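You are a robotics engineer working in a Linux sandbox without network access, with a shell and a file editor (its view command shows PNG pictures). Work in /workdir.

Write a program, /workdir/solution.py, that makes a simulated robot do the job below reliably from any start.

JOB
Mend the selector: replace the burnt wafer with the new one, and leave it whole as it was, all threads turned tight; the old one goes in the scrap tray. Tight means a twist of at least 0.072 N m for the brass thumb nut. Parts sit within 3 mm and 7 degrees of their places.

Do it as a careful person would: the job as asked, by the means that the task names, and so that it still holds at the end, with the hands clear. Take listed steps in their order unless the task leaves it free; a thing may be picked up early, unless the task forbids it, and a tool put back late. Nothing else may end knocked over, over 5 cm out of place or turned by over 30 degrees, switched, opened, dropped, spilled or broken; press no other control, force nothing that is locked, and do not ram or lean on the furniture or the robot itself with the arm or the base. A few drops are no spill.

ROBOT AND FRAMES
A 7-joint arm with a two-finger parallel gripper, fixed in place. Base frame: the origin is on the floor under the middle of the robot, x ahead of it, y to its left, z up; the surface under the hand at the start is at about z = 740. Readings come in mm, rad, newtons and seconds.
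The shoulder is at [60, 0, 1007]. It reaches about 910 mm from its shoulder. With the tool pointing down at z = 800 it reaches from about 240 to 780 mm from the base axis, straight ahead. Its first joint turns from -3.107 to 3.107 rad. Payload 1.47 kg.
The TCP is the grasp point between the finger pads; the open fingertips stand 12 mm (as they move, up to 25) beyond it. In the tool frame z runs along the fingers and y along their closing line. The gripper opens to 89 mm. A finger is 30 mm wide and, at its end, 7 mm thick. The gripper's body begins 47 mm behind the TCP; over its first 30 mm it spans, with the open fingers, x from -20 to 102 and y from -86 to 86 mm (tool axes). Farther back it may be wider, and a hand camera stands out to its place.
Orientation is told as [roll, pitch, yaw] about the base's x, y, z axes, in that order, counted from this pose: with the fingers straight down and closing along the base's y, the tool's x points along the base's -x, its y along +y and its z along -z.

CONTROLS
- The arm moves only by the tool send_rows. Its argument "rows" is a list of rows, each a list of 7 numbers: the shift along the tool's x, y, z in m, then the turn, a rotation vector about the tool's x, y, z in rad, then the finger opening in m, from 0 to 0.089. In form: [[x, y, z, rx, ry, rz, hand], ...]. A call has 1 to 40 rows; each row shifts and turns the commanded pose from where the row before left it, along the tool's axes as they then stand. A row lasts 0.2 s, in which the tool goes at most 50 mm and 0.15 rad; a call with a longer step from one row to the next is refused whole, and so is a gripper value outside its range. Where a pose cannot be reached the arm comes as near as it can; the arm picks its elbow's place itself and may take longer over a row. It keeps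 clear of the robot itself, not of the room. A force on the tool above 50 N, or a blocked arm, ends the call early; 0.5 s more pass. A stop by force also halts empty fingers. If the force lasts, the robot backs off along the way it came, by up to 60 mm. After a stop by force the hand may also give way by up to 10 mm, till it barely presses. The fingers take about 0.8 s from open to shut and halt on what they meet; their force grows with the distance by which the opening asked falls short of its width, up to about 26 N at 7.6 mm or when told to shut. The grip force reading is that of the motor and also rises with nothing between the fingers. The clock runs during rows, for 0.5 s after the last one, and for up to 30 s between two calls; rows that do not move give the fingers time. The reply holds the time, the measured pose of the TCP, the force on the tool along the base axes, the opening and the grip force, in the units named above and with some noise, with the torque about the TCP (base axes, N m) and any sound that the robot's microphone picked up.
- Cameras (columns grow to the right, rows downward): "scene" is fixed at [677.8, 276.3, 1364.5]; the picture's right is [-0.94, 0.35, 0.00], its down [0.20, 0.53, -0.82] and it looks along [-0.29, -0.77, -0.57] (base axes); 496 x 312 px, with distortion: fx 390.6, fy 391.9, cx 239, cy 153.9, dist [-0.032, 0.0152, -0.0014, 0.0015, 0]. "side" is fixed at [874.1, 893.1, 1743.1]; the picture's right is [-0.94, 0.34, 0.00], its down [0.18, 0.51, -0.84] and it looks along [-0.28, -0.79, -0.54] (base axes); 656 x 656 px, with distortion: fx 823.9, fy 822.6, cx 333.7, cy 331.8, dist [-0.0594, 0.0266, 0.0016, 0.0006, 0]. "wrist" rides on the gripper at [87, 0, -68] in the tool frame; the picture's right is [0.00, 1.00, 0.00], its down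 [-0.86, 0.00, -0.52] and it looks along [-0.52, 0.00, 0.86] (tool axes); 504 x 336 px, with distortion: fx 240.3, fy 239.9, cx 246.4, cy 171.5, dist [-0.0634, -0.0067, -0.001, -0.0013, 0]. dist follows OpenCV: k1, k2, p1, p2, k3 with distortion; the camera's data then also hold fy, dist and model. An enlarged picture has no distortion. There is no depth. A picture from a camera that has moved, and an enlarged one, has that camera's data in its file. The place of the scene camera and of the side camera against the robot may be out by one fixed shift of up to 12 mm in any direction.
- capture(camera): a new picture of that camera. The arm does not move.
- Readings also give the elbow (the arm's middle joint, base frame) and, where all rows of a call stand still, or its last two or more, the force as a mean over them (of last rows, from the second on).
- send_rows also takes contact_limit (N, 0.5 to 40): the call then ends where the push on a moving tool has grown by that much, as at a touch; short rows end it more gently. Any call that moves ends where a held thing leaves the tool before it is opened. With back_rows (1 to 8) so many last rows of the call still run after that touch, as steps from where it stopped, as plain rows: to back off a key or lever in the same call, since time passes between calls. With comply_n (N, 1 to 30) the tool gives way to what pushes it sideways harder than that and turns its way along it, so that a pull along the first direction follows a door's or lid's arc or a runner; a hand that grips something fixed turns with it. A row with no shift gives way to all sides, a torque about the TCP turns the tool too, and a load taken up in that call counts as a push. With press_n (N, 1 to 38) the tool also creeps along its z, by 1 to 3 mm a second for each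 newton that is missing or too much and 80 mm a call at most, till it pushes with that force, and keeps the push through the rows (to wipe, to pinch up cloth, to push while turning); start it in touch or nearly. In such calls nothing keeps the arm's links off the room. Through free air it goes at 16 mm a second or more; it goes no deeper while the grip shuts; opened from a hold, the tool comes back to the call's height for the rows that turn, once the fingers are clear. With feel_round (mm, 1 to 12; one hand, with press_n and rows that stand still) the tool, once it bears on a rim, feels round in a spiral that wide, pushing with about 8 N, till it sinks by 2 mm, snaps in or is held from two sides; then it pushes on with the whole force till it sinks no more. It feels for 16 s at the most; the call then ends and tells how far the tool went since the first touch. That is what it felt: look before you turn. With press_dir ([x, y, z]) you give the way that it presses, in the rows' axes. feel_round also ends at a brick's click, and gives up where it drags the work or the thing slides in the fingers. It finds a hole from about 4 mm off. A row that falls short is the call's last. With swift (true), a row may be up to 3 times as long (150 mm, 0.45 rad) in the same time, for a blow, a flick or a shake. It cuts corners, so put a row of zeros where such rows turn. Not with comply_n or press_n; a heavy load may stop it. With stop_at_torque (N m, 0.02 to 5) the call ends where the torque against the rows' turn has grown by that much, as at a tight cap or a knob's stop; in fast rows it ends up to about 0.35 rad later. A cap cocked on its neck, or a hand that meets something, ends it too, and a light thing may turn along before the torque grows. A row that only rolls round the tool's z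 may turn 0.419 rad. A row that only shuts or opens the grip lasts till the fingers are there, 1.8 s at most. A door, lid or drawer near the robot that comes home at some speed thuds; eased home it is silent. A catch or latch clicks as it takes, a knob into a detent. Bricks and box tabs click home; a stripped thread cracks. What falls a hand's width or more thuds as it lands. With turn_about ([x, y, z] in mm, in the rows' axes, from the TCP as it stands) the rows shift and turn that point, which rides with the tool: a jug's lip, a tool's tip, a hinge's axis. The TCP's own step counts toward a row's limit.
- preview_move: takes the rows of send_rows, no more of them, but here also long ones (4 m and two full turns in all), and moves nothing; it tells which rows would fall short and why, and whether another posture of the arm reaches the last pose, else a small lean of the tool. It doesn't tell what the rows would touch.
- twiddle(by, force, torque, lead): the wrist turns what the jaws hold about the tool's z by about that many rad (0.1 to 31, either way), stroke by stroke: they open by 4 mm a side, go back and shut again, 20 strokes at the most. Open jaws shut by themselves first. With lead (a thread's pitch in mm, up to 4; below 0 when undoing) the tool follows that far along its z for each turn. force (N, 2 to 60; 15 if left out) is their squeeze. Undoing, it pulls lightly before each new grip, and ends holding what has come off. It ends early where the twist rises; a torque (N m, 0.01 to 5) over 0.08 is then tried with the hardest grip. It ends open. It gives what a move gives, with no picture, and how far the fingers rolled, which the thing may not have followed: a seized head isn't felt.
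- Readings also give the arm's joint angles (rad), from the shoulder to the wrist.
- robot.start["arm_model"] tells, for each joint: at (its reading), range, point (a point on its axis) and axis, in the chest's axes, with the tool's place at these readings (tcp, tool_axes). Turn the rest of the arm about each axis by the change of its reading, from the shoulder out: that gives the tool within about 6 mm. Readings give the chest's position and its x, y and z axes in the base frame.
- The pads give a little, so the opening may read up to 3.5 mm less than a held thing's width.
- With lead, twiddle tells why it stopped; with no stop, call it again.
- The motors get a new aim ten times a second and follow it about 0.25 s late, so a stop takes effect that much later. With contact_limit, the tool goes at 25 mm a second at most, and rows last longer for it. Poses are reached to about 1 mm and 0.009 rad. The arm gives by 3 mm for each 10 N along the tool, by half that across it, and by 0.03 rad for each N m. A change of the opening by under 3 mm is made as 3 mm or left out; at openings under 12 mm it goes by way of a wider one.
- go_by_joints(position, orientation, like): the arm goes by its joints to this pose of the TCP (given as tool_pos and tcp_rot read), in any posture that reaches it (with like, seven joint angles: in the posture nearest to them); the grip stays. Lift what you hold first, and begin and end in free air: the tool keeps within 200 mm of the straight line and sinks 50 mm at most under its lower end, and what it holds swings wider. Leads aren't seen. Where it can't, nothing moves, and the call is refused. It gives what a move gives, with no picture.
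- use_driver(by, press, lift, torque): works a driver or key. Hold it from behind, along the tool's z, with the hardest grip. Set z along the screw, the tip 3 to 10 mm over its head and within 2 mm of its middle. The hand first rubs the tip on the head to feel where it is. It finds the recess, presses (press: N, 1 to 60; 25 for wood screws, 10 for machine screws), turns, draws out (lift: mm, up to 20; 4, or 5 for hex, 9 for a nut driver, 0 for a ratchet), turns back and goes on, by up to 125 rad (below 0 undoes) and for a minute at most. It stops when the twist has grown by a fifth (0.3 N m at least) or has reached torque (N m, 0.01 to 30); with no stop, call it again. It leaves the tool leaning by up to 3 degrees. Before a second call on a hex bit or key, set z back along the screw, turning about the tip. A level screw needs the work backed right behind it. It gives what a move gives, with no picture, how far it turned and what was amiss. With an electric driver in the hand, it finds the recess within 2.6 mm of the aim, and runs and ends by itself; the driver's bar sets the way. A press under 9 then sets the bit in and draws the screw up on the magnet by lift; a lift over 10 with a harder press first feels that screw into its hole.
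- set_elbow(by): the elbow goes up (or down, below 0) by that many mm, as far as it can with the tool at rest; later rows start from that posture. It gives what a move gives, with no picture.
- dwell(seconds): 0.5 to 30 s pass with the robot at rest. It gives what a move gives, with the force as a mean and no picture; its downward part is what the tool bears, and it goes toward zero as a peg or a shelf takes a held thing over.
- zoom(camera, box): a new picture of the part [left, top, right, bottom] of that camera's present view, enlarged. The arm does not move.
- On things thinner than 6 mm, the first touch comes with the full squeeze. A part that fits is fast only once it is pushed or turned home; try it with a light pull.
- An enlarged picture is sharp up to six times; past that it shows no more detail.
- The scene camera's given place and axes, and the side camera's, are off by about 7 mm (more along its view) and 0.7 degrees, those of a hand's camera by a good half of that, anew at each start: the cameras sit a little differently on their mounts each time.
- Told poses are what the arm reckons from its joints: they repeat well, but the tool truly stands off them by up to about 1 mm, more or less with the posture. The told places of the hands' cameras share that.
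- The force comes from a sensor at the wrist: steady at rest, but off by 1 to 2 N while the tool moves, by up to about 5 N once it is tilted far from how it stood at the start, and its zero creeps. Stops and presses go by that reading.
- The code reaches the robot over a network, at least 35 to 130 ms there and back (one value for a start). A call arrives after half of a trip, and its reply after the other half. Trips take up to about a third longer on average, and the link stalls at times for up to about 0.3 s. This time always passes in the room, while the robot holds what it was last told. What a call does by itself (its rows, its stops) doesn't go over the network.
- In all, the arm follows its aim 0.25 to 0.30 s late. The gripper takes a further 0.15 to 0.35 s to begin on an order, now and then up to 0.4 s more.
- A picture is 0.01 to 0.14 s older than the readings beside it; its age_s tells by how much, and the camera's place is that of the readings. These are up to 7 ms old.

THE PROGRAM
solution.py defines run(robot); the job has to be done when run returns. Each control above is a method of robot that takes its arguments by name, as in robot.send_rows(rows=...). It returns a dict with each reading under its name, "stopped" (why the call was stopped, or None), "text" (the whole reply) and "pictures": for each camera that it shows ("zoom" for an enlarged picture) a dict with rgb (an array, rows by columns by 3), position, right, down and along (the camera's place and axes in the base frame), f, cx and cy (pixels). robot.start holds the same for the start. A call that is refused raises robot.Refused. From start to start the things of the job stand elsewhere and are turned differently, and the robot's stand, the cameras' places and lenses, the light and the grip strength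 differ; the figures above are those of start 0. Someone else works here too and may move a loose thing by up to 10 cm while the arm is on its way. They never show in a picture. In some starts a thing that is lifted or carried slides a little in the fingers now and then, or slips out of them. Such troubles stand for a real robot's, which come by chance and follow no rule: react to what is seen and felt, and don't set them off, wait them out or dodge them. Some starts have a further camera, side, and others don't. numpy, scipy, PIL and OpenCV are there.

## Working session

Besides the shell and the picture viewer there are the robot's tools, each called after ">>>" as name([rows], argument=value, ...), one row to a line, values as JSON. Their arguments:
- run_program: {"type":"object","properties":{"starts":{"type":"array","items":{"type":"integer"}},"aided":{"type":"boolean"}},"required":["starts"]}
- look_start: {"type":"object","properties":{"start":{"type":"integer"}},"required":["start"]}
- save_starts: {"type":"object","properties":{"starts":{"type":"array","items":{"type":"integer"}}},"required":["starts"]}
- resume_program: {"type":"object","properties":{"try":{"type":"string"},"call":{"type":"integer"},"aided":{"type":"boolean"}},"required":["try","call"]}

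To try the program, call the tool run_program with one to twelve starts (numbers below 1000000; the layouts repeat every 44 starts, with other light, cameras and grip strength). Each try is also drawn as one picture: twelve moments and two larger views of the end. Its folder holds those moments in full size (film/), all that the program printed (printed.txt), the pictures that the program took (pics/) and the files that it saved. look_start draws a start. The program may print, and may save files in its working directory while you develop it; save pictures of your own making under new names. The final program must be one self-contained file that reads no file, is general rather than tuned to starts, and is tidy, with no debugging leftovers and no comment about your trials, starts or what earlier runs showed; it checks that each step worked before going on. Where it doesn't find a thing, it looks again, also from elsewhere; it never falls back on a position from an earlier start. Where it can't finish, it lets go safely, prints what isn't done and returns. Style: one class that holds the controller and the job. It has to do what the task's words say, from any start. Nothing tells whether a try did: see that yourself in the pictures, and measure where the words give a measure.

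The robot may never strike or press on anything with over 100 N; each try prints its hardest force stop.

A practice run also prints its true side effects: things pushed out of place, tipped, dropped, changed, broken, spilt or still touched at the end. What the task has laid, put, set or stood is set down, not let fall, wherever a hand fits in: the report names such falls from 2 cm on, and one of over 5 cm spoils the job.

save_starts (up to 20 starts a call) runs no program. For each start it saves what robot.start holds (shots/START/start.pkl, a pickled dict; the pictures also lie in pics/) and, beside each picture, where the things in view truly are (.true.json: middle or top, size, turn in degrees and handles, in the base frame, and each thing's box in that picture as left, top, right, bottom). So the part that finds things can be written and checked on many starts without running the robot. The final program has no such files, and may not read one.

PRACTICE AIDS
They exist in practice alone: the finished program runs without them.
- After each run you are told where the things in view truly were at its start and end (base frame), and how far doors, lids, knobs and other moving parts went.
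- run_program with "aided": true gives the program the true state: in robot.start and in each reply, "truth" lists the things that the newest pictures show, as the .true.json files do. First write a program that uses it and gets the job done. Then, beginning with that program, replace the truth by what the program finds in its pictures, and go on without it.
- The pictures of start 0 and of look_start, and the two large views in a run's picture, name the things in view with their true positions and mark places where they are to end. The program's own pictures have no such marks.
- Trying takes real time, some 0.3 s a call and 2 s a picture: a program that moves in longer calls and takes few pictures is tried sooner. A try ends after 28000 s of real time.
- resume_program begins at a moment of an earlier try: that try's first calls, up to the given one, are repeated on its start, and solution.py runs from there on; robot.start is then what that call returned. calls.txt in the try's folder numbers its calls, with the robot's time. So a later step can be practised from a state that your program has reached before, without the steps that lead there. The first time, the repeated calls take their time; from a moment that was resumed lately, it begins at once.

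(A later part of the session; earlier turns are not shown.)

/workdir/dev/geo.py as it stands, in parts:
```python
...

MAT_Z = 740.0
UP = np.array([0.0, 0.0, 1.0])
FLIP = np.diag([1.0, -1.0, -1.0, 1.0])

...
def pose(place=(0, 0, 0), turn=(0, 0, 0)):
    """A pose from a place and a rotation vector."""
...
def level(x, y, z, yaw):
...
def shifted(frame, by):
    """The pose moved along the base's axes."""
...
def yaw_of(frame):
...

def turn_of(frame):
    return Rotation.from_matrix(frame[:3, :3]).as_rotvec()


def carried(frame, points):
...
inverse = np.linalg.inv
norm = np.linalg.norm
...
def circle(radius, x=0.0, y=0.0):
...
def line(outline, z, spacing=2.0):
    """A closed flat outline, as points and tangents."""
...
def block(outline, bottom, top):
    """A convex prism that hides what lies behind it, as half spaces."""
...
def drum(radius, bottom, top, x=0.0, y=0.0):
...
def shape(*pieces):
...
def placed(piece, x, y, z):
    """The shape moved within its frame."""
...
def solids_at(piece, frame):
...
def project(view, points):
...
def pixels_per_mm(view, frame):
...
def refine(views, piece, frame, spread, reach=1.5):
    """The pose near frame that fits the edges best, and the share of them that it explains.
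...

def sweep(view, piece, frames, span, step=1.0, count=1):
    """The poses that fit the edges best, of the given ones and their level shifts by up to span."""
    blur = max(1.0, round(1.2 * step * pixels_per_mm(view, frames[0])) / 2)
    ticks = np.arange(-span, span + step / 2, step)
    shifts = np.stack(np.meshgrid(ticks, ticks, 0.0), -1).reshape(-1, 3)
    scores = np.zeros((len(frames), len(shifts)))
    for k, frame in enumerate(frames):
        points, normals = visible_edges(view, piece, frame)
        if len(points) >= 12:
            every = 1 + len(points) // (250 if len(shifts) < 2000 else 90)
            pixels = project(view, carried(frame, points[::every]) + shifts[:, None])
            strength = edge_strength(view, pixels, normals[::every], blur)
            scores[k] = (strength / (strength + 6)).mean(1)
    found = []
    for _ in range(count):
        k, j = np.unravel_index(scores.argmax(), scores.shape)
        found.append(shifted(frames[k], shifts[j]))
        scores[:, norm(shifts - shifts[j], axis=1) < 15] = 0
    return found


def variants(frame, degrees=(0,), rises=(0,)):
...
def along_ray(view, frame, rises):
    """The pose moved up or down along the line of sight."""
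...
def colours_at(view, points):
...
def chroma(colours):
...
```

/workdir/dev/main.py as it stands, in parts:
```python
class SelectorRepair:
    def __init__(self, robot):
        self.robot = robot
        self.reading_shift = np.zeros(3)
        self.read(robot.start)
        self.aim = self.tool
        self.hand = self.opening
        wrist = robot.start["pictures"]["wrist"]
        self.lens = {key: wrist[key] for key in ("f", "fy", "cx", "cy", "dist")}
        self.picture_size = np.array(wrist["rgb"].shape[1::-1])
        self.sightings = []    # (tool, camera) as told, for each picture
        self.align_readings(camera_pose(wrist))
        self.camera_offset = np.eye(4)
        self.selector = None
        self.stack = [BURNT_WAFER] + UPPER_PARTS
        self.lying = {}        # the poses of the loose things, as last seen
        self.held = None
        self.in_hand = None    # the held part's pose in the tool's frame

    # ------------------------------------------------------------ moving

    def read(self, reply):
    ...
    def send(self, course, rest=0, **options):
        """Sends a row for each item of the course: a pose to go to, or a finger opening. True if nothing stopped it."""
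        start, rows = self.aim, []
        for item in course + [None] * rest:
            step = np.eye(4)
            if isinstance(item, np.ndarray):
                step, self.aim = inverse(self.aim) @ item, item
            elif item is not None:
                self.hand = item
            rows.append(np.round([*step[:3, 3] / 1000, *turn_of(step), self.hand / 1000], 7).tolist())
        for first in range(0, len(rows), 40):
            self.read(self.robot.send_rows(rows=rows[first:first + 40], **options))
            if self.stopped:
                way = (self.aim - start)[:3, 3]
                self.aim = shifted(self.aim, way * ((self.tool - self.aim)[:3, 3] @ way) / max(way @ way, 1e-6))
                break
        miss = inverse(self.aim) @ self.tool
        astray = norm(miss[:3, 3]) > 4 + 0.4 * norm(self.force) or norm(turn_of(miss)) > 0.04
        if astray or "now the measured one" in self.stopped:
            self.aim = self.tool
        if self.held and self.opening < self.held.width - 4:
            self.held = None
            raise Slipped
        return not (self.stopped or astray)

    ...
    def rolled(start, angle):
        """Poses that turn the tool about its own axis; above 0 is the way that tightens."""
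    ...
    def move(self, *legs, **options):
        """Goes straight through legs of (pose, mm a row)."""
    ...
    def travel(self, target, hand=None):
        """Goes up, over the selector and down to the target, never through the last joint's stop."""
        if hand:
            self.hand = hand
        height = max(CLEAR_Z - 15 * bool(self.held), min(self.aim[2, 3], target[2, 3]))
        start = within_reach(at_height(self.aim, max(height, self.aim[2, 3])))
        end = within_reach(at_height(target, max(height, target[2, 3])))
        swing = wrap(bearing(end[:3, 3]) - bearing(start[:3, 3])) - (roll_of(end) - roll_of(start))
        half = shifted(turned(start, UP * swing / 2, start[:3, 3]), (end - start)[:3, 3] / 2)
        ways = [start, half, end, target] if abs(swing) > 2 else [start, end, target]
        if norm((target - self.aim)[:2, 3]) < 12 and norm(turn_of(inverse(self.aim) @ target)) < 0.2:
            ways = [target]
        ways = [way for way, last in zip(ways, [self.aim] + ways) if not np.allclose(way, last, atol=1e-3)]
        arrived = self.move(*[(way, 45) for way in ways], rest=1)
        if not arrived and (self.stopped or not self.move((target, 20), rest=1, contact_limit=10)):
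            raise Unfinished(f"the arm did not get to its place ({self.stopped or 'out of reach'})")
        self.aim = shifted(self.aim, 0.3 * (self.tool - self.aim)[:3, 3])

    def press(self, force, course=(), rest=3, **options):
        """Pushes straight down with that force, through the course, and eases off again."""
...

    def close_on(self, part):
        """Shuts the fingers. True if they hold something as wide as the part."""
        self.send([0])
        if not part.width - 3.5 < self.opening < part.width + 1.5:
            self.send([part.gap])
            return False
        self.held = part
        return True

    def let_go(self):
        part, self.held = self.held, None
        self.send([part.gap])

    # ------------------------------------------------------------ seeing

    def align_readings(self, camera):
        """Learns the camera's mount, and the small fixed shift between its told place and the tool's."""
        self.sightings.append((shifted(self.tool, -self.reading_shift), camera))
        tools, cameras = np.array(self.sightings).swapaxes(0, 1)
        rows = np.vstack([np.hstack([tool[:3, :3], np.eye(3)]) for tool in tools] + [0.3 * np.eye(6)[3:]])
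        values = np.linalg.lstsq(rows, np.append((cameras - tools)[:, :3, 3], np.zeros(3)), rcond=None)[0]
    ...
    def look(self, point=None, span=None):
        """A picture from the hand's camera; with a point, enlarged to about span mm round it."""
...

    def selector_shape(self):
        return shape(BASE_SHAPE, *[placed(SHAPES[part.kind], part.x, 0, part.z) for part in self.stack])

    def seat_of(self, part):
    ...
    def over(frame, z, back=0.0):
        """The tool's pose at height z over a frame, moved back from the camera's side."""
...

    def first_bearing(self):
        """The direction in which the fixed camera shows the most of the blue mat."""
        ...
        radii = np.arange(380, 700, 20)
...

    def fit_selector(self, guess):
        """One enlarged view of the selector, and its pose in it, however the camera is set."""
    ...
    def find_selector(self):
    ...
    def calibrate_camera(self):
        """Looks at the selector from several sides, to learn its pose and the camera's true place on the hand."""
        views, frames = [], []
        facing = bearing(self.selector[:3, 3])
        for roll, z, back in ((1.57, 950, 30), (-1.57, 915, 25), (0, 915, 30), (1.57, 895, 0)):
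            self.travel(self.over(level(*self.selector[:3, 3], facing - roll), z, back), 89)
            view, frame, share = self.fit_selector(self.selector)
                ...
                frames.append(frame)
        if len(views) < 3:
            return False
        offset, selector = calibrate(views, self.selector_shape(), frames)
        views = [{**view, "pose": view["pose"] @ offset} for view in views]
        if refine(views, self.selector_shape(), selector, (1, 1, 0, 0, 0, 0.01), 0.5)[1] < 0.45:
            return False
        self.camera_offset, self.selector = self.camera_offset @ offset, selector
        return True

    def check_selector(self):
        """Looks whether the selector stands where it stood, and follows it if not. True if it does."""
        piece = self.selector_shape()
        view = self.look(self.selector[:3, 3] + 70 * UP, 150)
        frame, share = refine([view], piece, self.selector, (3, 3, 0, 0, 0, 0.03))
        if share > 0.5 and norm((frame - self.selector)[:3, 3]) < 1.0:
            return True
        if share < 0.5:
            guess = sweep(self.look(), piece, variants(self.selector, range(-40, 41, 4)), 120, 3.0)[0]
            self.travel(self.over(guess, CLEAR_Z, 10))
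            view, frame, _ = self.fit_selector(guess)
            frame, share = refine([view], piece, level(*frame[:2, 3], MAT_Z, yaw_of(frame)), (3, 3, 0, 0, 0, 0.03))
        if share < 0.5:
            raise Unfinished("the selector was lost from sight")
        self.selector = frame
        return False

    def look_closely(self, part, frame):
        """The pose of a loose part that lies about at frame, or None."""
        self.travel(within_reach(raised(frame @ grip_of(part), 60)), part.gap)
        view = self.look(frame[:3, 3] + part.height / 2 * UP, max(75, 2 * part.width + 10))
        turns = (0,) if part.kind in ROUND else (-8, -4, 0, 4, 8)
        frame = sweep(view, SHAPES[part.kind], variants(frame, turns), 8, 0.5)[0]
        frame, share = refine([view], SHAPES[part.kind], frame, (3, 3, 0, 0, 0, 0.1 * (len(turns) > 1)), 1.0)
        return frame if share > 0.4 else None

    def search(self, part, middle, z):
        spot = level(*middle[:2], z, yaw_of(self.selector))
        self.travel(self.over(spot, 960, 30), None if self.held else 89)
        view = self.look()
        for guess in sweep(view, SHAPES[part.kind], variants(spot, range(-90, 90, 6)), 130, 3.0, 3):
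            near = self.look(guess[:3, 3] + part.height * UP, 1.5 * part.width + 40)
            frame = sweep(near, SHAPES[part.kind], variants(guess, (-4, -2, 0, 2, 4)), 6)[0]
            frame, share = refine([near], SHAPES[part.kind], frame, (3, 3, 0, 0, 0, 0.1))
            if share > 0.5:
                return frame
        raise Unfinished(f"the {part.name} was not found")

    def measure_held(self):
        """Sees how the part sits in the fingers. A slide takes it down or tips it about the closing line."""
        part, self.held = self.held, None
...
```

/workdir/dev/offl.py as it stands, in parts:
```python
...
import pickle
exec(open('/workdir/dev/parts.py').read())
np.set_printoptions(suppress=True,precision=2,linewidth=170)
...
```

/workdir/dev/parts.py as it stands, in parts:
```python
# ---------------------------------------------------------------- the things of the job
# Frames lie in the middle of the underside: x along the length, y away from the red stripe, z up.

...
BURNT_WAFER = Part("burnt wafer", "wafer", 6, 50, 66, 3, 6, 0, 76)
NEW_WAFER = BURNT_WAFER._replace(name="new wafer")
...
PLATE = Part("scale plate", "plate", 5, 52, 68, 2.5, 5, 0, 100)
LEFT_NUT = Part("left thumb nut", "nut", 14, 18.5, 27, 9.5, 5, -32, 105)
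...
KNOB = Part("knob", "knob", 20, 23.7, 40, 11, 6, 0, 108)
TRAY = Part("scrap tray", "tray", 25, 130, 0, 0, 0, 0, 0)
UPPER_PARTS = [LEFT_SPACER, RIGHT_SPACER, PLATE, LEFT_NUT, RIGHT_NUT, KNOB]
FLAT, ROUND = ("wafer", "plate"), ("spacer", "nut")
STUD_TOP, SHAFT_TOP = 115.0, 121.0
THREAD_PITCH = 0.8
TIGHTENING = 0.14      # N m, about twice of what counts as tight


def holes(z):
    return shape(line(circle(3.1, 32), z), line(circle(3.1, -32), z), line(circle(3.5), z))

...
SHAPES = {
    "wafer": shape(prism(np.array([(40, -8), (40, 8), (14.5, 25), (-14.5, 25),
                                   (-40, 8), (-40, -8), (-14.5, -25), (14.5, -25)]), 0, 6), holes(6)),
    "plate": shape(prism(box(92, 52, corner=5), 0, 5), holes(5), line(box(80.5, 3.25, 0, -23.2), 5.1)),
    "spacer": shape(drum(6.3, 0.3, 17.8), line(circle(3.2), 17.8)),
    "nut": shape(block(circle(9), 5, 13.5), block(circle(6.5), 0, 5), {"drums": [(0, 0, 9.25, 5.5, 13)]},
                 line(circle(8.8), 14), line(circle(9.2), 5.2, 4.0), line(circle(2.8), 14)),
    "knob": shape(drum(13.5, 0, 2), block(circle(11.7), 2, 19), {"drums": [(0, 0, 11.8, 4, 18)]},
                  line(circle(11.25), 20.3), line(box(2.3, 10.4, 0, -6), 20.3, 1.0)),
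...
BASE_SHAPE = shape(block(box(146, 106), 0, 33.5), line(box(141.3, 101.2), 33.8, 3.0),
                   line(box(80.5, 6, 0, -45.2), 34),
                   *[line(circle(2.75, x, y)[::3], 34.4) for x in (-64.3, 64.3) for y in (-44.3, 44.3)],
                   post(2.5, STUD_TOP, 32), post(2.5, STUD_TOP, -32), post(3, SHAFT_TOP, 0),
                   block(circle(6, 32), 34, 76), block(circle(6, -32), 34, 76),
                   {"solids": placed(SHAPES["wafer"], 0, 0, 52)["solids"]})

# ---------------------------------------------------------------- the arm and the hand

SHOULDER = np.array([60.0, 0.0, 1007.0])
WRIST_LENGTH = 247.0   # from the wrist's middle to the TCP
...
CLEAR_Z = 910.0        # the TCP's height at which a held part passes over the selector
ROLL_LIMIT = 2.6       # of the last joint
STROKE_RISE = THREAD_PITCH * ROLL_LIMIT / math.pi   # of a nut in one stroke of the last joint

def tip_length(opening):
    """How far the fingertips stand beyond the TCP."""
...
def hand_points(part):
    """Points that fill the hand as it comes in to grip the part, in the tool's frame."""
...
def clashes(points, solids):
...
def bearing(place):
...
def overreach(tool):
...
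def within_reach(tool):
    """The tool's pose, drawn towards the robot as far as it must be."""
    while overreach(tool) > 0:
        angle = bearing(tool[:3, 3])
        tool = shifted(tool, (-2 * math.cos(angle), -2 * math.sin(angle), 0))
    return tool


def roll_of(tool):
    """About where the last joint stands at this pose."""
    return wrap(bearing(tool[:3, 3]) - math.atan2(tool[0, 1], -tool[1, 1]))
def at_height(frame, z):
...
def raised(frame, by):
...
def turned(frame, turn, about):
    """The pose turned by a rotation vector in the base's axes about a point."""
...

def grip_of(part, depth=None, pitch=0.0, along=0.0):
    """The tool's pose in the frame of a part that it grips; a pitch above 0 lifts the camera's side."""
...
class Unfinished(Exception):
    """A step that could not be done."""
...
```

View /workdir/m1.png

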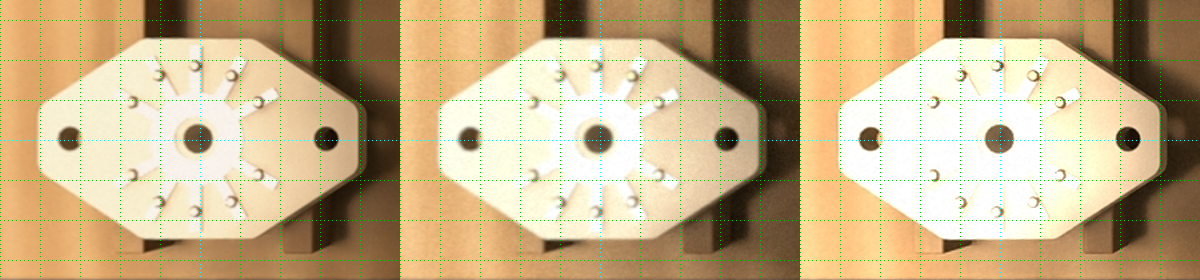

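```bash
cd /workdir/dev && python3 - <<'EOF'
g=open('geo.py').read()
g='''"""Mends the selector: takes the stack apart, swaps the burnt wafer for the new one and builds it up again.

Things are found by fitting their edges in pictures of the hand's camera, and set down by touch.
Lengths are in mm, angles in rad, forces in N.
"""
'''+g
g=g.replace("MAT_Z = 740.0\n","MAT_Z = 740.0\nRAIL_Z = 762.0         # of the parking board's rails\n")
g=g.replace('''def turn_of(frame):''','''def tilt_of(frame):
    return math.acos(np.clip(frame[2, 2], -1, 1))


def turn_of(frame):''')
g=g.replace('''def sweep(view, piece, frames, span, step=1.0, count=1):
    """The poses that fit the edges best, of the given ones and their level shifts by up to span."""''','''def sweep(view, piece, frames, span, step=1.0, count=1):
    """The poses that fit the edges best, of the given ones and their level shifts by up to span."""''')
open('geo.py','w').write(g)

p=open('parts.py').read()
p=p.replace("# Frames lie in the middle of the underside: x along the length, y away from the red stripe, z up.","# Frames lie in the middle of the underside: x along the length, y away from red stripe and pointer, z up.")
p=p.replace('''TIGHTENING = 0.14      # N m, about twice of what counts as tight
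''','''TIGHTENING = 0.14      # N m, about twice of what counts as tight
RESTING_TILTS = {"spacer": (0, 90), "nut": (0, 62, 90, 180), "knob": (0, 95, 180)}   # degrees
PARKING = [(60, -135), (0, -135), (-60, -135), (0, -205), (85, -205), (-85, -205),
           (30, -135), (-30, -135), (0, -170), (40, -205), (-40, -205), (130, -205), (-130, -205)]
''')
p=p.replace('''    "spacer": shape(drum(6.3, 0.3, 17.8), line(circle(3.2), 17.8)),
    "nut": shape(block(circle(9), 5, 13.5), block(circle(6.5), 0, 5), {"drums": [(0, 0, 9.25, 5.5, 13)]},
                 line(circle(8.8), 14), line(circle(9.2), 5.2, 4.0), line(circle(2.8), 14)),
''','''    "spacer": shape(drum(6.3, 0.3, 17.8), line(circle(3.2), 17.8), line(circle(3.2), 0.2)),
    "nut": shape(block(circle(9), 5, 13.5), block(circle(6.5), 0, 5),
                 {"drums": [(0, 0, 9.25, 5.5, 13), (0, 0, 6.5, 0, 5)]}, line(circle(8.8), 14),
                 line(circle(9.2), 5.2, 4.0), line(circle(2.8), 14), line(circle(6), 0), line(circle(2.8), 0)),
''')
p=p.replace('''# ---------------------------------------------------------------- the arm and the hand
''','''
def middle_of(part, frame):
    return carried(frame, part.height / 2 * UP)


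def outline_of(part, frame):
    return carried(frame, np.vstack(SHAPES[part.kind]["edges"])[:, :3])


def resting_poses(part, place, tilt, step):
    """The ways in which the part can lie at that tilt over a place, step degrees apart."""
    piece = pose(turn=(0, math.radians(tilt), 0)) @ pose(-part.height / 2 * UP)
    piece = raised(piece, -outline_of(part, piece)[:, 2].min() if tilt else part.height / 2)
    if part.kind in RESTING_TILTS and tilt % 180 == 0:
        return [place @ piece]
    turns = range(-180, 180, step) if part.kind in ("nut", "knob") else range(-90, 90, step)
    return [frame @ piece for frame in variants(place, turns)]


def on_known_floor(frame):
    return tilt_of(frame) < 1e-3 and min(abs(frame[2, 3] - z) for z in (MAT_Z, RAIL_Z)) < 1e-3


def right_way_round(view, part, frame):
    """The pose turned so that it agrees with the knob's white pointer or the plate's red stripe."""
    if part is KNOB:
        frames = variants(frame, range(0, 360, 5))
        pointer = np.array([(0, -y, part.height) for y in range(4, 11)])
        light = np.array([colours_at(view, carried(each, pointer))[0].mean() for each in frames])
        return frames[(2 * light - np.roll(light, 4) - np.roll(light, -4)).argmax()]
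    if part is PLATE:
        stripe = np.array([(x, -23.2, part.height) for x in range(-36, 37, 3)])
        return max(variants(frame, (0, 180)),
                   key=lambda each: (chroma(colours_at(view, carried(each, stripe))[0]) @ (1, -1, 0)).mean())
    return frame


# ---------------------------------------------------------------- the arm and the hand
''')
p=p.replace('''STROKE_RISE =''','''STEEPEST = 1.13        # the pitch up to which the hand stays clear of the mat
STROKE_RISE =''')
p=p.replace('''    while overreach(tool) > 0:
        angle = bearing(tool[:3, 3])
        tool = shifted(tool, (-2 * math.cos(angle), -2 * math.sin(angle), 0))
    return tool
''','''    angle = bearing(tool[:3, 3])
    for _ in range(150):
        if overreach(tool) <= 0:
            break
        tool = shifted(tool, (-2 * math.cos(angle), -2 * math.sin(angle), 0))
    return tool
''')
a=p.index('def grip_of(')
p=p[:a]+'''def backed(tool, by):
    """The tool's pose drawn back along its fingers."""
    return tool @ pose((0, 0, -by))


def grip_of(part, depth=None, pitch=0.0, along=0.0):
    """The tool's pose in the frame of a part that it grips; a pitch above 0 lifts the camera's side."""
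    depth = part.depth if depth is None else depth
    return pose((0, 0, part.waist), (0, -pitch, 0)) @ pose((along, 0, tip_length(part.width) - depth)) @ FLIP


def lowest_tip(part, tool):
    """The height of the lowest corner of the fingers that grip the part."""
    return carried(tool, np.array([(x, 0, tip_length(part.width)) for x in (15, -15)]))[:, 2].min()


def grip_frames(part, frame):
    """The part's frame turned about its waist to each stand in which it can be gripped from above."""
    anyhow = sorted(range(-165, 181, 15), key=abs)
    if part.kind in FLAT or tilt_of(frame) < 0.5:
        return variants(frame, anyhow if part.kind in ROUND else [0, 180] + anyhow * (part is KNOB))
    stand = level(*(carried(frame, part.waist * UP) - part.waist * UP), math.atan2(frame[1, 2], frame[0, 2]))
    return variants(stand, anyhow if tilt_of(frame) > 2.8 else (0, 180))


class Setback(Exception):
    """A step went wrong; it may be tried again."""
'''
open('parts.py','w').write(p)

s=open('main.py').read()
a=s.index('    def check_selector(self):')
head=s[:a]
head=head.replace('''        self.in_hand = None    # the held part's pose in the tool's frame
''','''        self.in_hand = None    # the held part's pose in the tool's frame
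        self.failed_grips = []
''')
head=head.replace('''        if self.held and self.opening < self.held.width - 4:
            self.held = None
            raise Slipped
''','''        if self.held and (self.opening < self.held.width - 4 or "left the tool" in self.stopped):
            part, self.held = self.held, None
            self.lying[part] = self.tool @ self.in_hand
            raise Setback(f"the {part.name} slipped out of the fingers")
''')
head=head.replace('''        if hand:
            self.hand = hand
''','''        if hand and not self.held:
            self.hand = hand
''')
head=head.replace('''        arrived = self.move(*[(way, 45) for way in ways], rest=1)''','''        arrived = self.move(*[(way, 30 if self.held else 45) for way in ways], rest=1)''')
head=head.replace('raise Unfinished(','raise Setback(')
a=head.index('    def close_on(self, part):'); b=head.index('    # ------------------------------------------------------------ seeing')
head=head[:a]+'''    def let_go(self):
        part, self.held = self.held, None
        self.lying[part] = self.tool @ self.in_hand
        self.send([part.gap])

'''+head[b:]
head=head.replace('''    def selector_shape(self):
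        return shape(BASE_SHAPE, *[placed(SHAPES[part.kind], part.x, 0, part.z) for part in self.stack])
''','''    def look_for(self, part, point, span):
        """An enlarged picture in which the rest of the selector may hide the part."""
        view = self.look(point, span)
        view["screens"] += solids_at(self.selector_shape(part), self.selector)
        return view

    def selector_shape(self, but=None):
        return shape(BASE_SHAPE, *[placed(SHAPES[part.kind], part.x, 0, part.z) for part in self.stack if part != but])
''')
head=head.replace('''    def first_bearing(self):''','''    def view_from(self, point, roll, z, back=0.0):
        """Brings the hand over a point, with the last joint at roll."""
        self.travel(self.over(level(*point, bearing(point) - roll), z, back), 89)

    def first_bearing(self):''')
head=head.replace('''        facing = bearing(self.selector[:3, 3])
''','').replace("self.travel(self.over(level(*self.selector[:3, 3], facing - roll), z, back), 89)","self.view_from(self.selector[:3, 3], roll, z, back)")
head=head.replace('''        if len(views) < 3:
            return False
''','''        if len(views) < 3:
            raise Setback("the selector could not be seen from enough sides")
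''').replace('''(1, 1, 0, 0, 0, 0.01), 0.5)[1] < 0.45:
            return False
        self.camera_offset, self.selector = self.camera_offset @ offset, selector
        return True
''','''(1, 1, 0, 0, 0, 0.01), 0.5)[1] < 0.45:
            raise Setback("the views of the selector do not agree")
        self.camera_offset, self.selector = self.camera_offset @ offset, selector
''')
tail='''    def check_selector(self):
        """Looks whether the selector stands where it stood, and follows it if not. True if it does."""
        piece = self.selector_shape()
        view = self.look(self.selector[:3, 3] + 70 * UP, 150)
        frame, share = refine([view], piece, self.selector, (3, 3, 0, 0, 0, 0.03))
        if share > 0.5 and norm((frame - self.selector)[:3, 3]) < 1.0:
            return True
        for roll in (1.57, 0, -1.57):
            if share > 0.5:
                break
            self.view_from(self.selector[:3, 3], roll, 950, 30)
            guess = sweep(self.look(), piece, variants(self.selector, range(-40, 41, 4)), 120, 3.0)[0]
            view, frame, _ = self.fit_selector(guess)
            frame, share = refine([view], piece, level(*frame[:2, 3], MAT_Z, yaw_of(frame)), (3, 3, 0, 0, 0, 0.03))
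        if share <= 0.5:
            raise Setback("the selector was lost from sight")
        self.selector = frame
        return False

    def go_over_seat(self, part, relative):
        """Brings the tool to a pose that is given in the frame of the part's seat, wherever the selector stands."""
        for _ in range(5):
            self.travel(self.seat_of(part) @ relative, part.gap)
            if self.check_selector():
                return
        raise Setback("the selector does not stand still")

    def fit_lying(self, part, frame):
        """The pose of a part that lies upright about at frame, as seen from here, or None."""
        piece, turn = SHAPES[part.kind], 0.1 * (part.kind not in ROUND)
        view = self.look(middle_of(part, frame), min(max(75, 2 * part.width + 10), 235))
        frame = sweep(view, piece, variants(frame, (-8, -4, 0, 4, 8) if turn else (0,)), 8, 0.5)[0]
        frame = refine([view], piece, frame, (3, 3, 0, 0, 0, turn), 1.0)[0]
        frame, share = refine([view], piece, right_way_round(view, part, frame), (3, 3, 0, 0, 0, turn), 1.0)
        return frame if share > 0.45 else None

    def look_closely(self, part, frame):
        """Goes near a part that lies upright about at frame. Returns its pose, or None."""
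        handy = min(variants(frame, (0, 180)), key=lambda each: abs(roll_of(each @ FLIP) - 1))
        tool = within_reach(raised(handy @ grip_of(part), 60))
        if part is TRAY or self.touches(part, tool):
            tool = self.over(handy, CLEAR_Z, 30 * (part is TRAY))
        self.travel(tool, part.gap)
        return self.fit_lying(part, frame)

    def others_like(self, part):
        """The middles of the known things that look like the part."""
        fixed = {"spacer": [(x, 0, z) for x in (-32, 32) for z in (43, 67)], "wafer": [(0, 0, 55)]}
        things = {**self.lying, **{other: self.seat_of(other) for other in self.stack}}
        return ([middle_of(other, frame) for other, frame in things.items()
                 if other != part and abs(other.width - part.width) < 12]
                + [carried(self.selector, np.array(point)) for point in fixed.get(part.kind, [])])

    def guesses(self, part, place):
        """Points round the place, on the mat, the board or the selector, where edges hint at the part."""
        piece, large = SHAPES[part.kind], part.width > 30
        floors = [(place, z) for z in ((MAT_Z, RAIL_Z) if part.kind in FLAT else (MAT_Z,))]
        areas = [(self.look_for(part, place, 330), floors, 135, 3.0 if large else 2.0, 3 if large else 12)]
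        if norm((place - self.selector[:3, 3])[:2]) < 130 and part is not TRAY:
            top = max([58] + [other.z + other.height for other in self.stack if other.kind in FLAT])
            floors = [(self.selector[:3, 3], MAT_Z + z) for z in {SHAFT_TOP if large else 34, top, part.z}]
            areas.append((self.look_for(part, self.selector[:3, 3] + 60 * UP, 170), floors, 70, 1.5, 1 if large else 3))
        points = []
        for view, floors, span, step, count in areas:
            known = [project(view, middle) for middle in self.others_like(part) if not large or middle[2] < RAIL_Z + 6]
            for middle, z in floors:
                spot = level(*middle[:2], z, yaw_of(self.selector))
                frames = [frame for tilt in RESTING_TILTS.get(part.kind, (0,))
                          for frame in resting_poses(part, spot, tilt, 6 if large else 30)]
                found = [level(*middle_of(part, frame)[:2], z, yaw_of(self.selector))
                         for frame in sweep(view, piece, frames, span, step, count)]
                points += [frame for frame in found
                           if all(norm(project(view, middle_of(part, frame)) - pixel) > 18 * pixels_per_mm(view, frame)
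                                  for pixel in known)][:4]
        return points

    def fit_resting(self, part, spot):
        """An enlarged view of a spot, and the best pose and share in it for each way that the part can rest."""
        piece, large = SHAPES[part.kind], part.width > 30
        view = self.look_for(part, middle_of(part, spot), max(70, 1.5 * part.width + 40))
        fits = []
        for tilt in RESTING_TILTS.get(part.kind, (0,)):
            frame = sweep(view, piece, resting_poses(part, spot, tilt, 3 if large else 15), 7)[0]
            doubt = (3, 3, 0, 0, 0, 0.1) if part is TRAY else (3, 3, 3, 0.05, 0.05, 0.1)
            fits.append(refine([view], piece, frame, doubt))
        return view, fits

    def confirm(self, part, first, frames):
        """Looks from another side. Returns the pose that both views agree on, or None."""
        piece, middle = SHAPES[part.kind], middle_of(part, frames[0])
        seen_from = roll_of(first["tool"])
        self.view_from(middle, seen_from - math.copysign(1.3, seen_from), max(CLEAR_Z, middle[2] + 90))
        second = self.look_for(part, middle, max(90, 2 * part.width + 20))
        fits = []
        for frame in frames:
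            frame = sweep(second, piece, along_ray(first, frame, np.arange(-27, 28, 1.5)), 2)[0]
            frame = refine([first, second], piece, frame, (3, 3, 3, 0.15, 0.15, 0.15))[0]
            if tilt_of(frame) < 0.5:
                frame = right_way_round(second, part, frame)
            shares = [refine([view], piece, frame, (0.2, 0.2, 0.2, 0, 0, 0.03), 0.5)[1] for view in (first, second)]
            fits.append((min(shares) + sum(shares)) / 3)
            frames[len(fits) - 1] = frame
        frame = frames[int(np.argmax(fits))]
        taken = any(norm(middle_of(part, frame) - other) < 10 for other in self.others_like(part))
        return frame if max(fits) > 0.42 and not taken and frame[2, 3] > MAT_Z - 8 else None

    def search(self, part, around):
        """Looks for a loose thing round a place, from one side after another, and then farther afield."""
        views = [(around, roll) for roll in (1.57, 0.2, -1.57)]
        views += [(around + self.selector[:3, :3] @ (x, y, 0), 1.57)
                  for x, y in ((0, -170), (-190, -60), (190, -60), (0, 170), (-190, 130), (190, 130))]
        for place, roll in views:
            place = np.array([*place[:2], MAT_Z])
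            if norm(place[:2]) < 300:
                continue
            self.view_from(place, roll, CLEAR_Z + 10 if self.held else 960, 30)
            looks = [self.fit_resting(part, spot) for spot in self.guesses(part, place)]
            looks = [(view, sorted(fits, key=lambda fit: -fit[1])) for view, fits in looks]
            for view, fits in sorted(looks, key=lambda look: -look[1][0][1])[:3]:
                if fits[0][1] > 0.45:
                    frame = fits[0][0] if part is TRAY else self.confirm(part, view, [frame for frame, _ in fits])
                    if frame is not None:
                        return self.settled(part, frame)
        raise Setback(f"the {part.name} was not found")

    def settled(self, part, frame):
        """The pose, made exact where it shows the part standing on the mat or the rails."""
        if part.kind == "spacer" and frame[2, 2] < 0:
            frame = frame @ pose(part.height * UP) @ FLIP
        if tilt_of(frame) > (0.06 if part.kind in FLAT else 0.25):
            return frame
        z = next((z for z in (MAT_Z, RAIL_Z) if abs(frame[2, 3] - z) < 2), frame[2, 3])
        return level(*middle_of(part, frame)[:2], z, yaw_of(self.selector if part.kind in ROUND else frame))

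    def locate(self, part):
        """Finds a loose thing: where it was last seen, or else wherever it has got to."""
        last = self.lying[part]
        frame = self.look_closely(part, last) if on_known_floor(last) else None
        if frame is None:
            frame = self.search(part, last[:3, 3])
            closer = self.look_closely(part, frame) if on_known_floor(frame) else None
            frame = frame if closer is None else closer
        self.lying[part] = frame
        return frame

    def measure_held(self):
        """Sees how the part sits in the fingers. A slide takes it down or tips it about the closing line."""
        part, self.held = self.held, None
        piece = SHAPES[part.kind]
        view = self.look(middle_of(part, self.tool @ self.in_hand), max(65, part.width + 35))
        self.held = part
        expected = view["tool"] @ self.in_hand
        flat = part.kind in FLAT
        turn = 0.05 * flat
        frame = sweep(view, piece, [expected], 1.0, 0.5)[0]
        frame, share = refine([view], piece, frame, (2, 2, 0, 0, 0.03 * flat, turn), 0.8)
        if share < (0.7 if flat else 0.5) or abs((inverse(expected) @ frame)[0, 3]) > 1.1:
            middle = pose((0, 0, part.waist))
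            slid = [raised(expected, -down) @ middle @ pose(turn=(0, math.radians(tilt), 0)) @ inverse(middle)
                    for down in np.arange(-2, 12, 0.7) for tilt in range(-15, 16, 3)]
            other = sweep(view, piece, slid, 2.0 if flat else 0.5, 0.5)[0]
            other, other_share = refine([view], piece, other, (1 if flat else 0.02, 2, 3, 0.02, 0.1, turn), 0.8)
            if other_share > share - 0.05:
                frame, share = other, other_share
        if share < 0.35:
            raise Setback(f"the {part.name} does not sit in the fingers as it should")
        self.in_hand = inverse(view["tool"]) @ frame

    # ------------------------------------------------------------ picking up and putting down

    def touches(self, part, *tools):
        """Whether the hand, opened for the part, would touch another known thing at any of these poses."""
        solids = solids_at(self.selector_shape(part), self.selector)
        for other, frame in self.lying.items():
            if other != part:
                solids += solids_at(SHAPES[other.kind], frame)
        points = hand_points(part)
        return any(clashes(carried(tool, points), solids) for tool in tools)

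    def choose_grip(self, part, frame):
        """The handiest pose of the tool that grips the loose part, is in reach and touches nothing else."""
        floor = outline_of(part, frame)[:, 2].min() - 10 * (part.kind in FLAT and frame[2, 3] > RAIL_Z - 2)
        toppled = part.kind not in FLAT and tilt_of(frame) >= 0.5
        for pitch in np.radians([0, 10, 20, 30, 45, 60, -10, -20]):
            for along in (10, 6, 13, 0, -6, -12) if toppled else (0, 4, -4, 8, -8, 12, -12):
                for start in grip_frames(part, frame):
                    room = lowest_tip(part, start @ grip_of(part, 0, pitch, along)) - floor - 0.4
                    depth = min(part.depth, room / math.cos(pitch))
                    tool = start @ grip_of(part, depth, pitch, along)
                    way_in = [backed(tool, by) for by in (0, 15, 30, 45)] + [raised(backed(tool, 45), 30)]
                    if (depth > 1 and overreach(way_in[3]) < 0 and overreach(tool) < 0 and abs(roll_of(tool)) < 2.7
                            and not any(norm((tool - failed)[:3] * (8, 8, 8, 1)) < 5 for failed in self.failed_grips)
                            and not self.touches(part, *way_in)):
                        return tool
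        raise Setback(f"the {part.name} lies where it cannot be gripped")

    def reach_for(self, part, tool):
        """Feels its way to the pose with open fingers."""
        self.travel(backed(tool, 45), part.gap)
        if not self.move((backed(tool, 12), 5), (tool, 3), rest=1, contact_limit=6):
            if norm((self.tool - tool)[:3, 3]) > 1.5:
                self.back_away(part, f"the fingers met something on their way to the {part.name}")

    def back_away(self, part, reason):
        self.held = None
        self.send([part.gap])
        self.move((backed(self.aim, 45), 10))
        raise Setback(reason)

    def take(self, part, frame, tool):
        self.reach_for(part, tool)
        self.send([0])
        if not abs(self.opening - part.width) < 4:
            self.back_away(part, f"the fingers did not find the {part.name}")
        self.held, self.in_hand = part, inverse(tool) @ frame
        self.in_hand[::2, 3] = (inverse(self.tool) @ frame)[::2, 3]

    def lift(self, by, limit):
        """Draws the held part back along the fingers, and lets go of it if it sticks."""
        part, end = self.held, backed(self.aim, by)
        if not (self.move((end, 4), contact_limit=limit) or self.move((end, 2), contact_limit=limit)):
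            self.lying[part] = self.tool @ self.in_hand
            self.back_away(part, f"the {part.name} is stuck")

    def lift_off_posts(self):
        self.lift(max(12, MAT_Z + SHAFT_TOP + 4 - (self.tool @ self.in_hand)[2, 3]), 25 if self.held is KNOB else 8)

    def pick_up(self, part):
        """Takes the part from wherever it is. True if it is then held squarely enough to be mounted."""
        if part not in self.stack:
            frame = self.locate(part)
            off_seat = inverse(self.seat_of(part)) @ frame
            if part.kind != "nut" or norm(off_seat[:3, 3] * (3, 3, 1)) > 9 or tilt_of(off_seat) > 0.3:
                return self.pick_up_loose(part, frame)
            self.stack.append(part)
        self.go_over_seat(part, raised(pose((-10, 0, 0)) @ FLIP, CLEAR_Z - MAT_Z - part.z))
        if part.kind == "nut":
            self.unscrew(part)
        else:
            self.take(part, self.seat_of(part), self.seat_of(part) @ grip_of(part))
        self.stack.remove(part)
        self.lying.pop(part, None)
        self.lift_off_posts()
        return False

    def pick_up_loose(self, part, frame):
        tool = self.choose_grip(part, frame)
        regular = on_known_floor(frame)
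        if part.kind in ROUND and tilt_of(frame) < 0.5:
            frame = max(grip_frames(part, frame), key=lambda each: each[:3, 1] @ -tool[:3, 1])
        self.failed_grips.append(tool)
        self.take(part, frame, tool)
        self.failed_grips.clear()
        del self.lying[part]
        if regular:
            self.lift(12, 8)
        elif frame[2, 3] > MAT_Z + 50 and tool[2, 2] < -0.9:
            self.lift_off_posts()
        else:
            self.lift(45, 8)
        mounting = self.seat_of(part) @ inverse(self.in_hand)
        return regular and abs(roll_of(mounting)) < 2.7 and not self.touches(part, mounting)

    def put_down(self, tool):
        """Lowers the held part from over that pose of the tool till it touches, lets go and rises."""
        part = self.held
        self.travel(raised(tool, 30))
        self.move((raised(tool, 12), 5), (raised(tool, 3), 3), (raised(tool, -6), 1), contact_limit=2.5)
        self.let_go()
        self.move((raised(self.aim, 45), 10))

    def parking_place(self):
        """A pose of the tool that sets the held part on a free spot of the mat, as upright as the hand can."""
        part = self.held
        righting = math.atan2(self.in_hand[0, 2], -self.in_hand[2, 2])
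        pitch = min(righting, STEEPEST) if righting > -0.55 else STEEPEST * (righting < -2.4)
        first = max(0, len(UPPER_PARTS) - len(self.stack)) % 6
        for yaw in np.radians([0, 180, 45, -45, 135, -135, 90, -90]):
            for x, y in PARKING[first:] + PARKING[:first]:
                tool = self.selector @ level(0, 0, 0, yaw) @ pose(turn=(0, -pitch, 0)) @ FLIP
                tool = shifted(tool, carried(self.selector, np.array([x, y, 0])) - middle_of(part, tool @ self.in_hand))
                outline = outline_of(part, tool @ self.in_hand)
                tool = raised(tool, MAT_Z - min(outline[:, 2].min(), lowest_tip(part, tool)))
                nearest = min(norm(outline[:, None, :2] - outline_of(other, frame)[:, :2], axis=2).min()
                              for other, frame in self.lying.items() if other != part)
                if (nearest > 25 and abs(roll_of(tool)) < 2.5 and overreach(raised(tool, 45)) < 0
                        and norm(backed(tool, WRIST_LENGTH)[:2, 3]) > 260 and not self.touches(part, tool)):
                    return tool
        raise Setback(f"there is no free place for the {part.name}")

    def park(self):
        """Sets the held part down on the mat and sees where it lies."""
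        part, tool = self.held, self.parking_place()
        frame = tool @ self.in_hand
        self.put_down(tool)
        if tilt_of(frame) < 0.6:
            self.lying[part] = level(*middle_of(part, frame)[:2], MAT_Z, math.atan2(-frame[0, 1], frame[1, 1]))
        self.locate(part)

    # ------------------------------------------------------------ taking the selector apart

    def nut_grip(self, nut, roll):
        """The tool's pose on a seated nut, with the last joint at roll."""
        place = self.seat_of(nut)[:3, 3]
        return level(*place, bearing(place) - roll) @ grip_of(nut)

    def unscrew(self, nut):
        """Turns a nut till a light pull lifts it, and keeps hold of it."""
        start = self.nut_grip(nut, ROLL_LIMIT)
        self.reach_for(nut, start)
        for _ in range(14):
            turns = self.rolled(start, -2 * ROLL_LIMIT)
            self.send([0] + turns + [raised(turns[-1], STROKE_RISE + 3.5)], rest=3)
            if abs(self.opening - nut.width) > 3:
                break
            if self.tool[2, 3] > self.aim[2, 3] - 1.6 and self.force[2] > -3:
                self.held, self.in_hand = nut, inverse(grip_of(nut))
                return
            end, start = raised(turns[-1], STROKE_RISE), raised(start, STROKE_RISE)
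            self.send([end, nut.gap] + self.rolled(end, 2 * ROLL_LIMIT))
        self.back_away(nut, f"the {nut.name} did not come off")

    def remove(self, part):
        if not self.held:
            self.pick_up(part)
        self.park()

    def scrap(self, part):
        """Takes the part off and lays it in the tray, leaning the hand outwards if the tray stands far off."""
        if not self.held:
            self.pick_up(part)
        place = level(*self.locate(TRAY)[:2, 3], MAT_Z + 4, yaw_of(self.selector))
        if self.in_hand[0, 0] < 0:
            place = place @ level(0, 0, 0, math.pi)
        axis = np.cross(place[:3, 3] - SHOULDER, UP)
        for lean in np.arange(0, 0.7, 0.02):
            tool = turned(place, axis / norm(axis) * lean, place[:3, 3]) @ inverse(self.in_hand)
            if overreach(raised(tool, 45 + 40 * math.sin(lean))) < 0:
                break
        self.put_down(raised(tool, 40 * math.sin(lean)))
        tray = self.locate(TRAY)
        frame = self.fit_lying(part, place)
        self.lying[part] = self.search(part, place[:3, 3]) if frame is None else frame
        if (abs(carried(inverse(tray), outline_of(part, self.lying[part]))) > (65, 75, 25)).any():
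            raise Setback(f"the {part.name} does not lie in the tray")

    # ------------------------------------------------------------ putting it together

    def fetch(self, part):
        """Gets a square grip on the part. One that lies awkwardly is first stood on the mat."""
        for _ in range(6):
            if self.held:
                self.park()
            if self.pick_up(part):
                return
        raise Setback(f"the {part.name} could not be stood upright")

    def lower_onto(self, part):
        """Threads the held part on its posts. Returns how far over its seat it came to rest."""
        entry = (STUD_TOP if part.x else SHAFT_TOP) - part.z
        resting = {"nut": 6.5, "knob": 4.0}.get(part.kind, 1.8)
        self.go_over_seat(part, raised(inverse(self.in_hand), entry + 12))
        self.measure_held()
        wanted = self.seat_of(part) @ inverse(self.in_hand)
        self.move((raised(wanted, entry + 5), 3), rest=1)
        tool = shifted(wanted, 0.7 * (wanted - self.tool)[:3, 3] * (1, 1, 0))
        inside = min(entry, STUD_TOP - part.z) - 3
        self.move((raised(tool, entry + 2), 3), (raised(tool, inside), 1), (raised(tool, min(inside, 3)), 3),
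                  (raised(tool, -2), 1), contact_limit=7)
        for wiggle in (0, 0.025, 0.05):
            if part.kind in FLAT or self.tool[2, 3] - wanted[2, 3] > resting:
                self.press(9, rest=5 + int(self.tool[2, 3] - wanted[2, 3]) // 3)
            if self.tool[2, 3] - wanted[2, 3] < resting:
                break
            if wiggle and part.kind not in ROUND:
                axis = self.seat_of(part)[:3, 3]
                self.press(5, [turned(self.aim, UP * wiggle * math.sin(phase), axis)
                               for phase in np.linspace(0, 2 * math.pi, 17)])
            self.press(8, feel_round=3)
        gap = self.tool[2, 3] - wanted[2, 3]
        if not -3 < gap < resting or norm((self.tool - wanted)[:2, 3]) > 5:
            self.lift_off_posts()
            raise Setback(f"the {part.name} did not go on")
        return gap

    def tighten(self, nut):
        for _ in range(4):
            self.read(self.robot.twiddle(by=6, force=26, torque=TIGHTENING, lead=THREAD_PITCH))
            self.aim, self.hand = self.tool, self.opening
            if "torque" in self.stopped:
                return
        self.back_away(nut, f"the {nut.name} did not get tight")

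    def screw_on(self, nut, gap):
        """Turns down a nut that sits on its stud, gap mm over its seat, and tightens it."""
        seated = self.nut_grip(nut, -ROLL_LIMIT)
        start = raised(seated, max(gap, 0))
        self.send(self.rolled(self.aim, -roll_of(self.aim) - ROLL_LIMIT) + [start])
        for _ in range(14):
            start = raised(start, -min(STROKE_RISE, start[2, 3] - seated[2, 3]))
            self.send([0, raised(start, -0.7)])
            if not self.send(self.rolled(self.aim, 2 * ROLL_LIMIT), rest=2, stop_at_torque=0.06):
                break
            end = start @ level(0, 0, 0, 2 * ROLL_LIMIT)
            self.send([end, nut.gap] + self.rolled(end, -2 * ROLL_LIMIT))
        self.tighten(nut)

    def feel_top(self, part, push):
        """Touches a mounted part's top with the shut fingertips, pushes if asked, and tells how high it stands."""
        tool = raised(self.seat_of(part) @ FLIP, part.height + tip_length(0))
        self.move((raised(self.aim, tool[2, 3] + 10 - self.aim[2, 3]), 10))
        self.travel(raised(tool, 10))
        self.send([0])
        self.move((raised(tool, -3), 1), contact_limit=2.5)
        if push and self.stopped:
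            self.press(push, rest=15)
        height = self.tool[2, 3] - tool[2, 3]
        self.move((raised(tool, 10), 10))
        return height

    def seen_in_place(self, part):
        """Whether a picture from this side or another shows the part on its seat, turned the right way."""
        for roll in (1.57, 0):
            self.view_from(self.seat_of(part)[:3, 3], roll, CLEAR_Z, 10)
            self.check_selector()
            seat = self.seat_of(part)
            view = self.look_for(part, middle_of(part, seat), max(75, 2 * part.width + 10))
            frame, share = refine([view], SHAPES[part.kind], seat, (2, 2, 0, 0, 0, 0.05 * (part.kind not in ROUND)))
            miss = inverse(seat) @ frame
            if share > 0.4 and norm(miss[:3, 3]) < 2.5 and abs(yaw_of(miss)) < 0.1:
                return True
        return False

    def install(self, part):
        self.fetch(part)
        gap = self.lower_onto(part)
        self.let_go()
        self.stack.append(part)
        del self.lying[part]
        if part.kind == "nut":
            self.screw_on(part, gap)
        seated = part.kind not in ("nut", "knob") or abs(self.feel_top(part, 30 * (part is KNOB))) < 2.2
        self.move((raised(self.aim, 25), 10))
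        if not (seated and self.seen_in_place(part)):
            self.stack.remove(part)
            self.lying[part] = self.seat_of(part)
            raise Setback(f"the {part.name} does not sit in its place")

    def retighten(self, nut):
        """Tightens the first nut again, as the second one may have eased it."""
        self.go_over_seat(nut, raised(pose((-10, 0, 0)) @ FLIP, CLEAR_Z - MAT_Z - nut.z))
        self.reach_for(nut, self.seat_of(nut) @ grip_of(nut))
        self.tighten(nut)
        self.move((raised(self.aim, 25), 10))

    # ------------------------------------------------------------ the job

    def survey(self, selector):
        """Finds the selector, and beside it the tray and the new wafer."""
        self.find_selector()
        self.calibrate_camera()
        for part, side in ((TRAY, (-200, -20, 0)), (NEW_WAFER, (215, -85, 0))):
            self.lying[part] = self.search(part, carried(self.selector, np.array(side)))

    def steps(self):
        return ([(self.survey, None)] + [(self.remove, part) for part in reversed(UPPER_PARTS)]
                + [(self.scrap, BURNT_WAFER)] + [(self.install, part) for part in [NEW_WAFER] + UPPER_PARTS[:-1]]
                + [(self.retighten, LEFT_NUT), (self.install, KNOB)])

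    def persist(self, step, part):
        """Does a step, and starts it again after a setback. True if it got done."""
        for _ in range(5):
            try:
                step(part)
                return True
            except Setback as setback:
                print(f"Setback: {setback}.")
            except self.robot.Refused as refusal:
                print(f"Refused: {refusal}")
                self.aim = self.tool
        return False

    def withdraw(self, _):
        """Sets down whatever is still held, and takes the open hand clear."""
        if self.held:
            self.put_down(self.parking_place())
        self.send([max(self.hand, min(self.opening + 8, 89))])
        self.travel(within_reach(at_height(self.aim, max(CLEAR_Z + 50, self.aim[2, 3]))))
        self.send([89])

    def run(self):
        steps = self.steps()
        done = 0
        while done < len(steps) and self.persist(*steps[done]):
            done += 1
        self.persist(self.withdraw, None)
        left = [f"{step.__name__} the {part.name if part else 'selector'}" for step, part in steps[done:]]
        print("Not done: " + ", ".join(left) + "." if left else "The selector is mended.")


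def run(robot):
    SelectorRepair(robot).run()
'''
open('main.py','w').write(head+tail)
EOF
grep -n "while\|Unfinished\|Slipped\|log(" geo.py parts.py main.py
```

```text
main.py:719:        while done < len(steps) and self.persist(*steps[done]):
```

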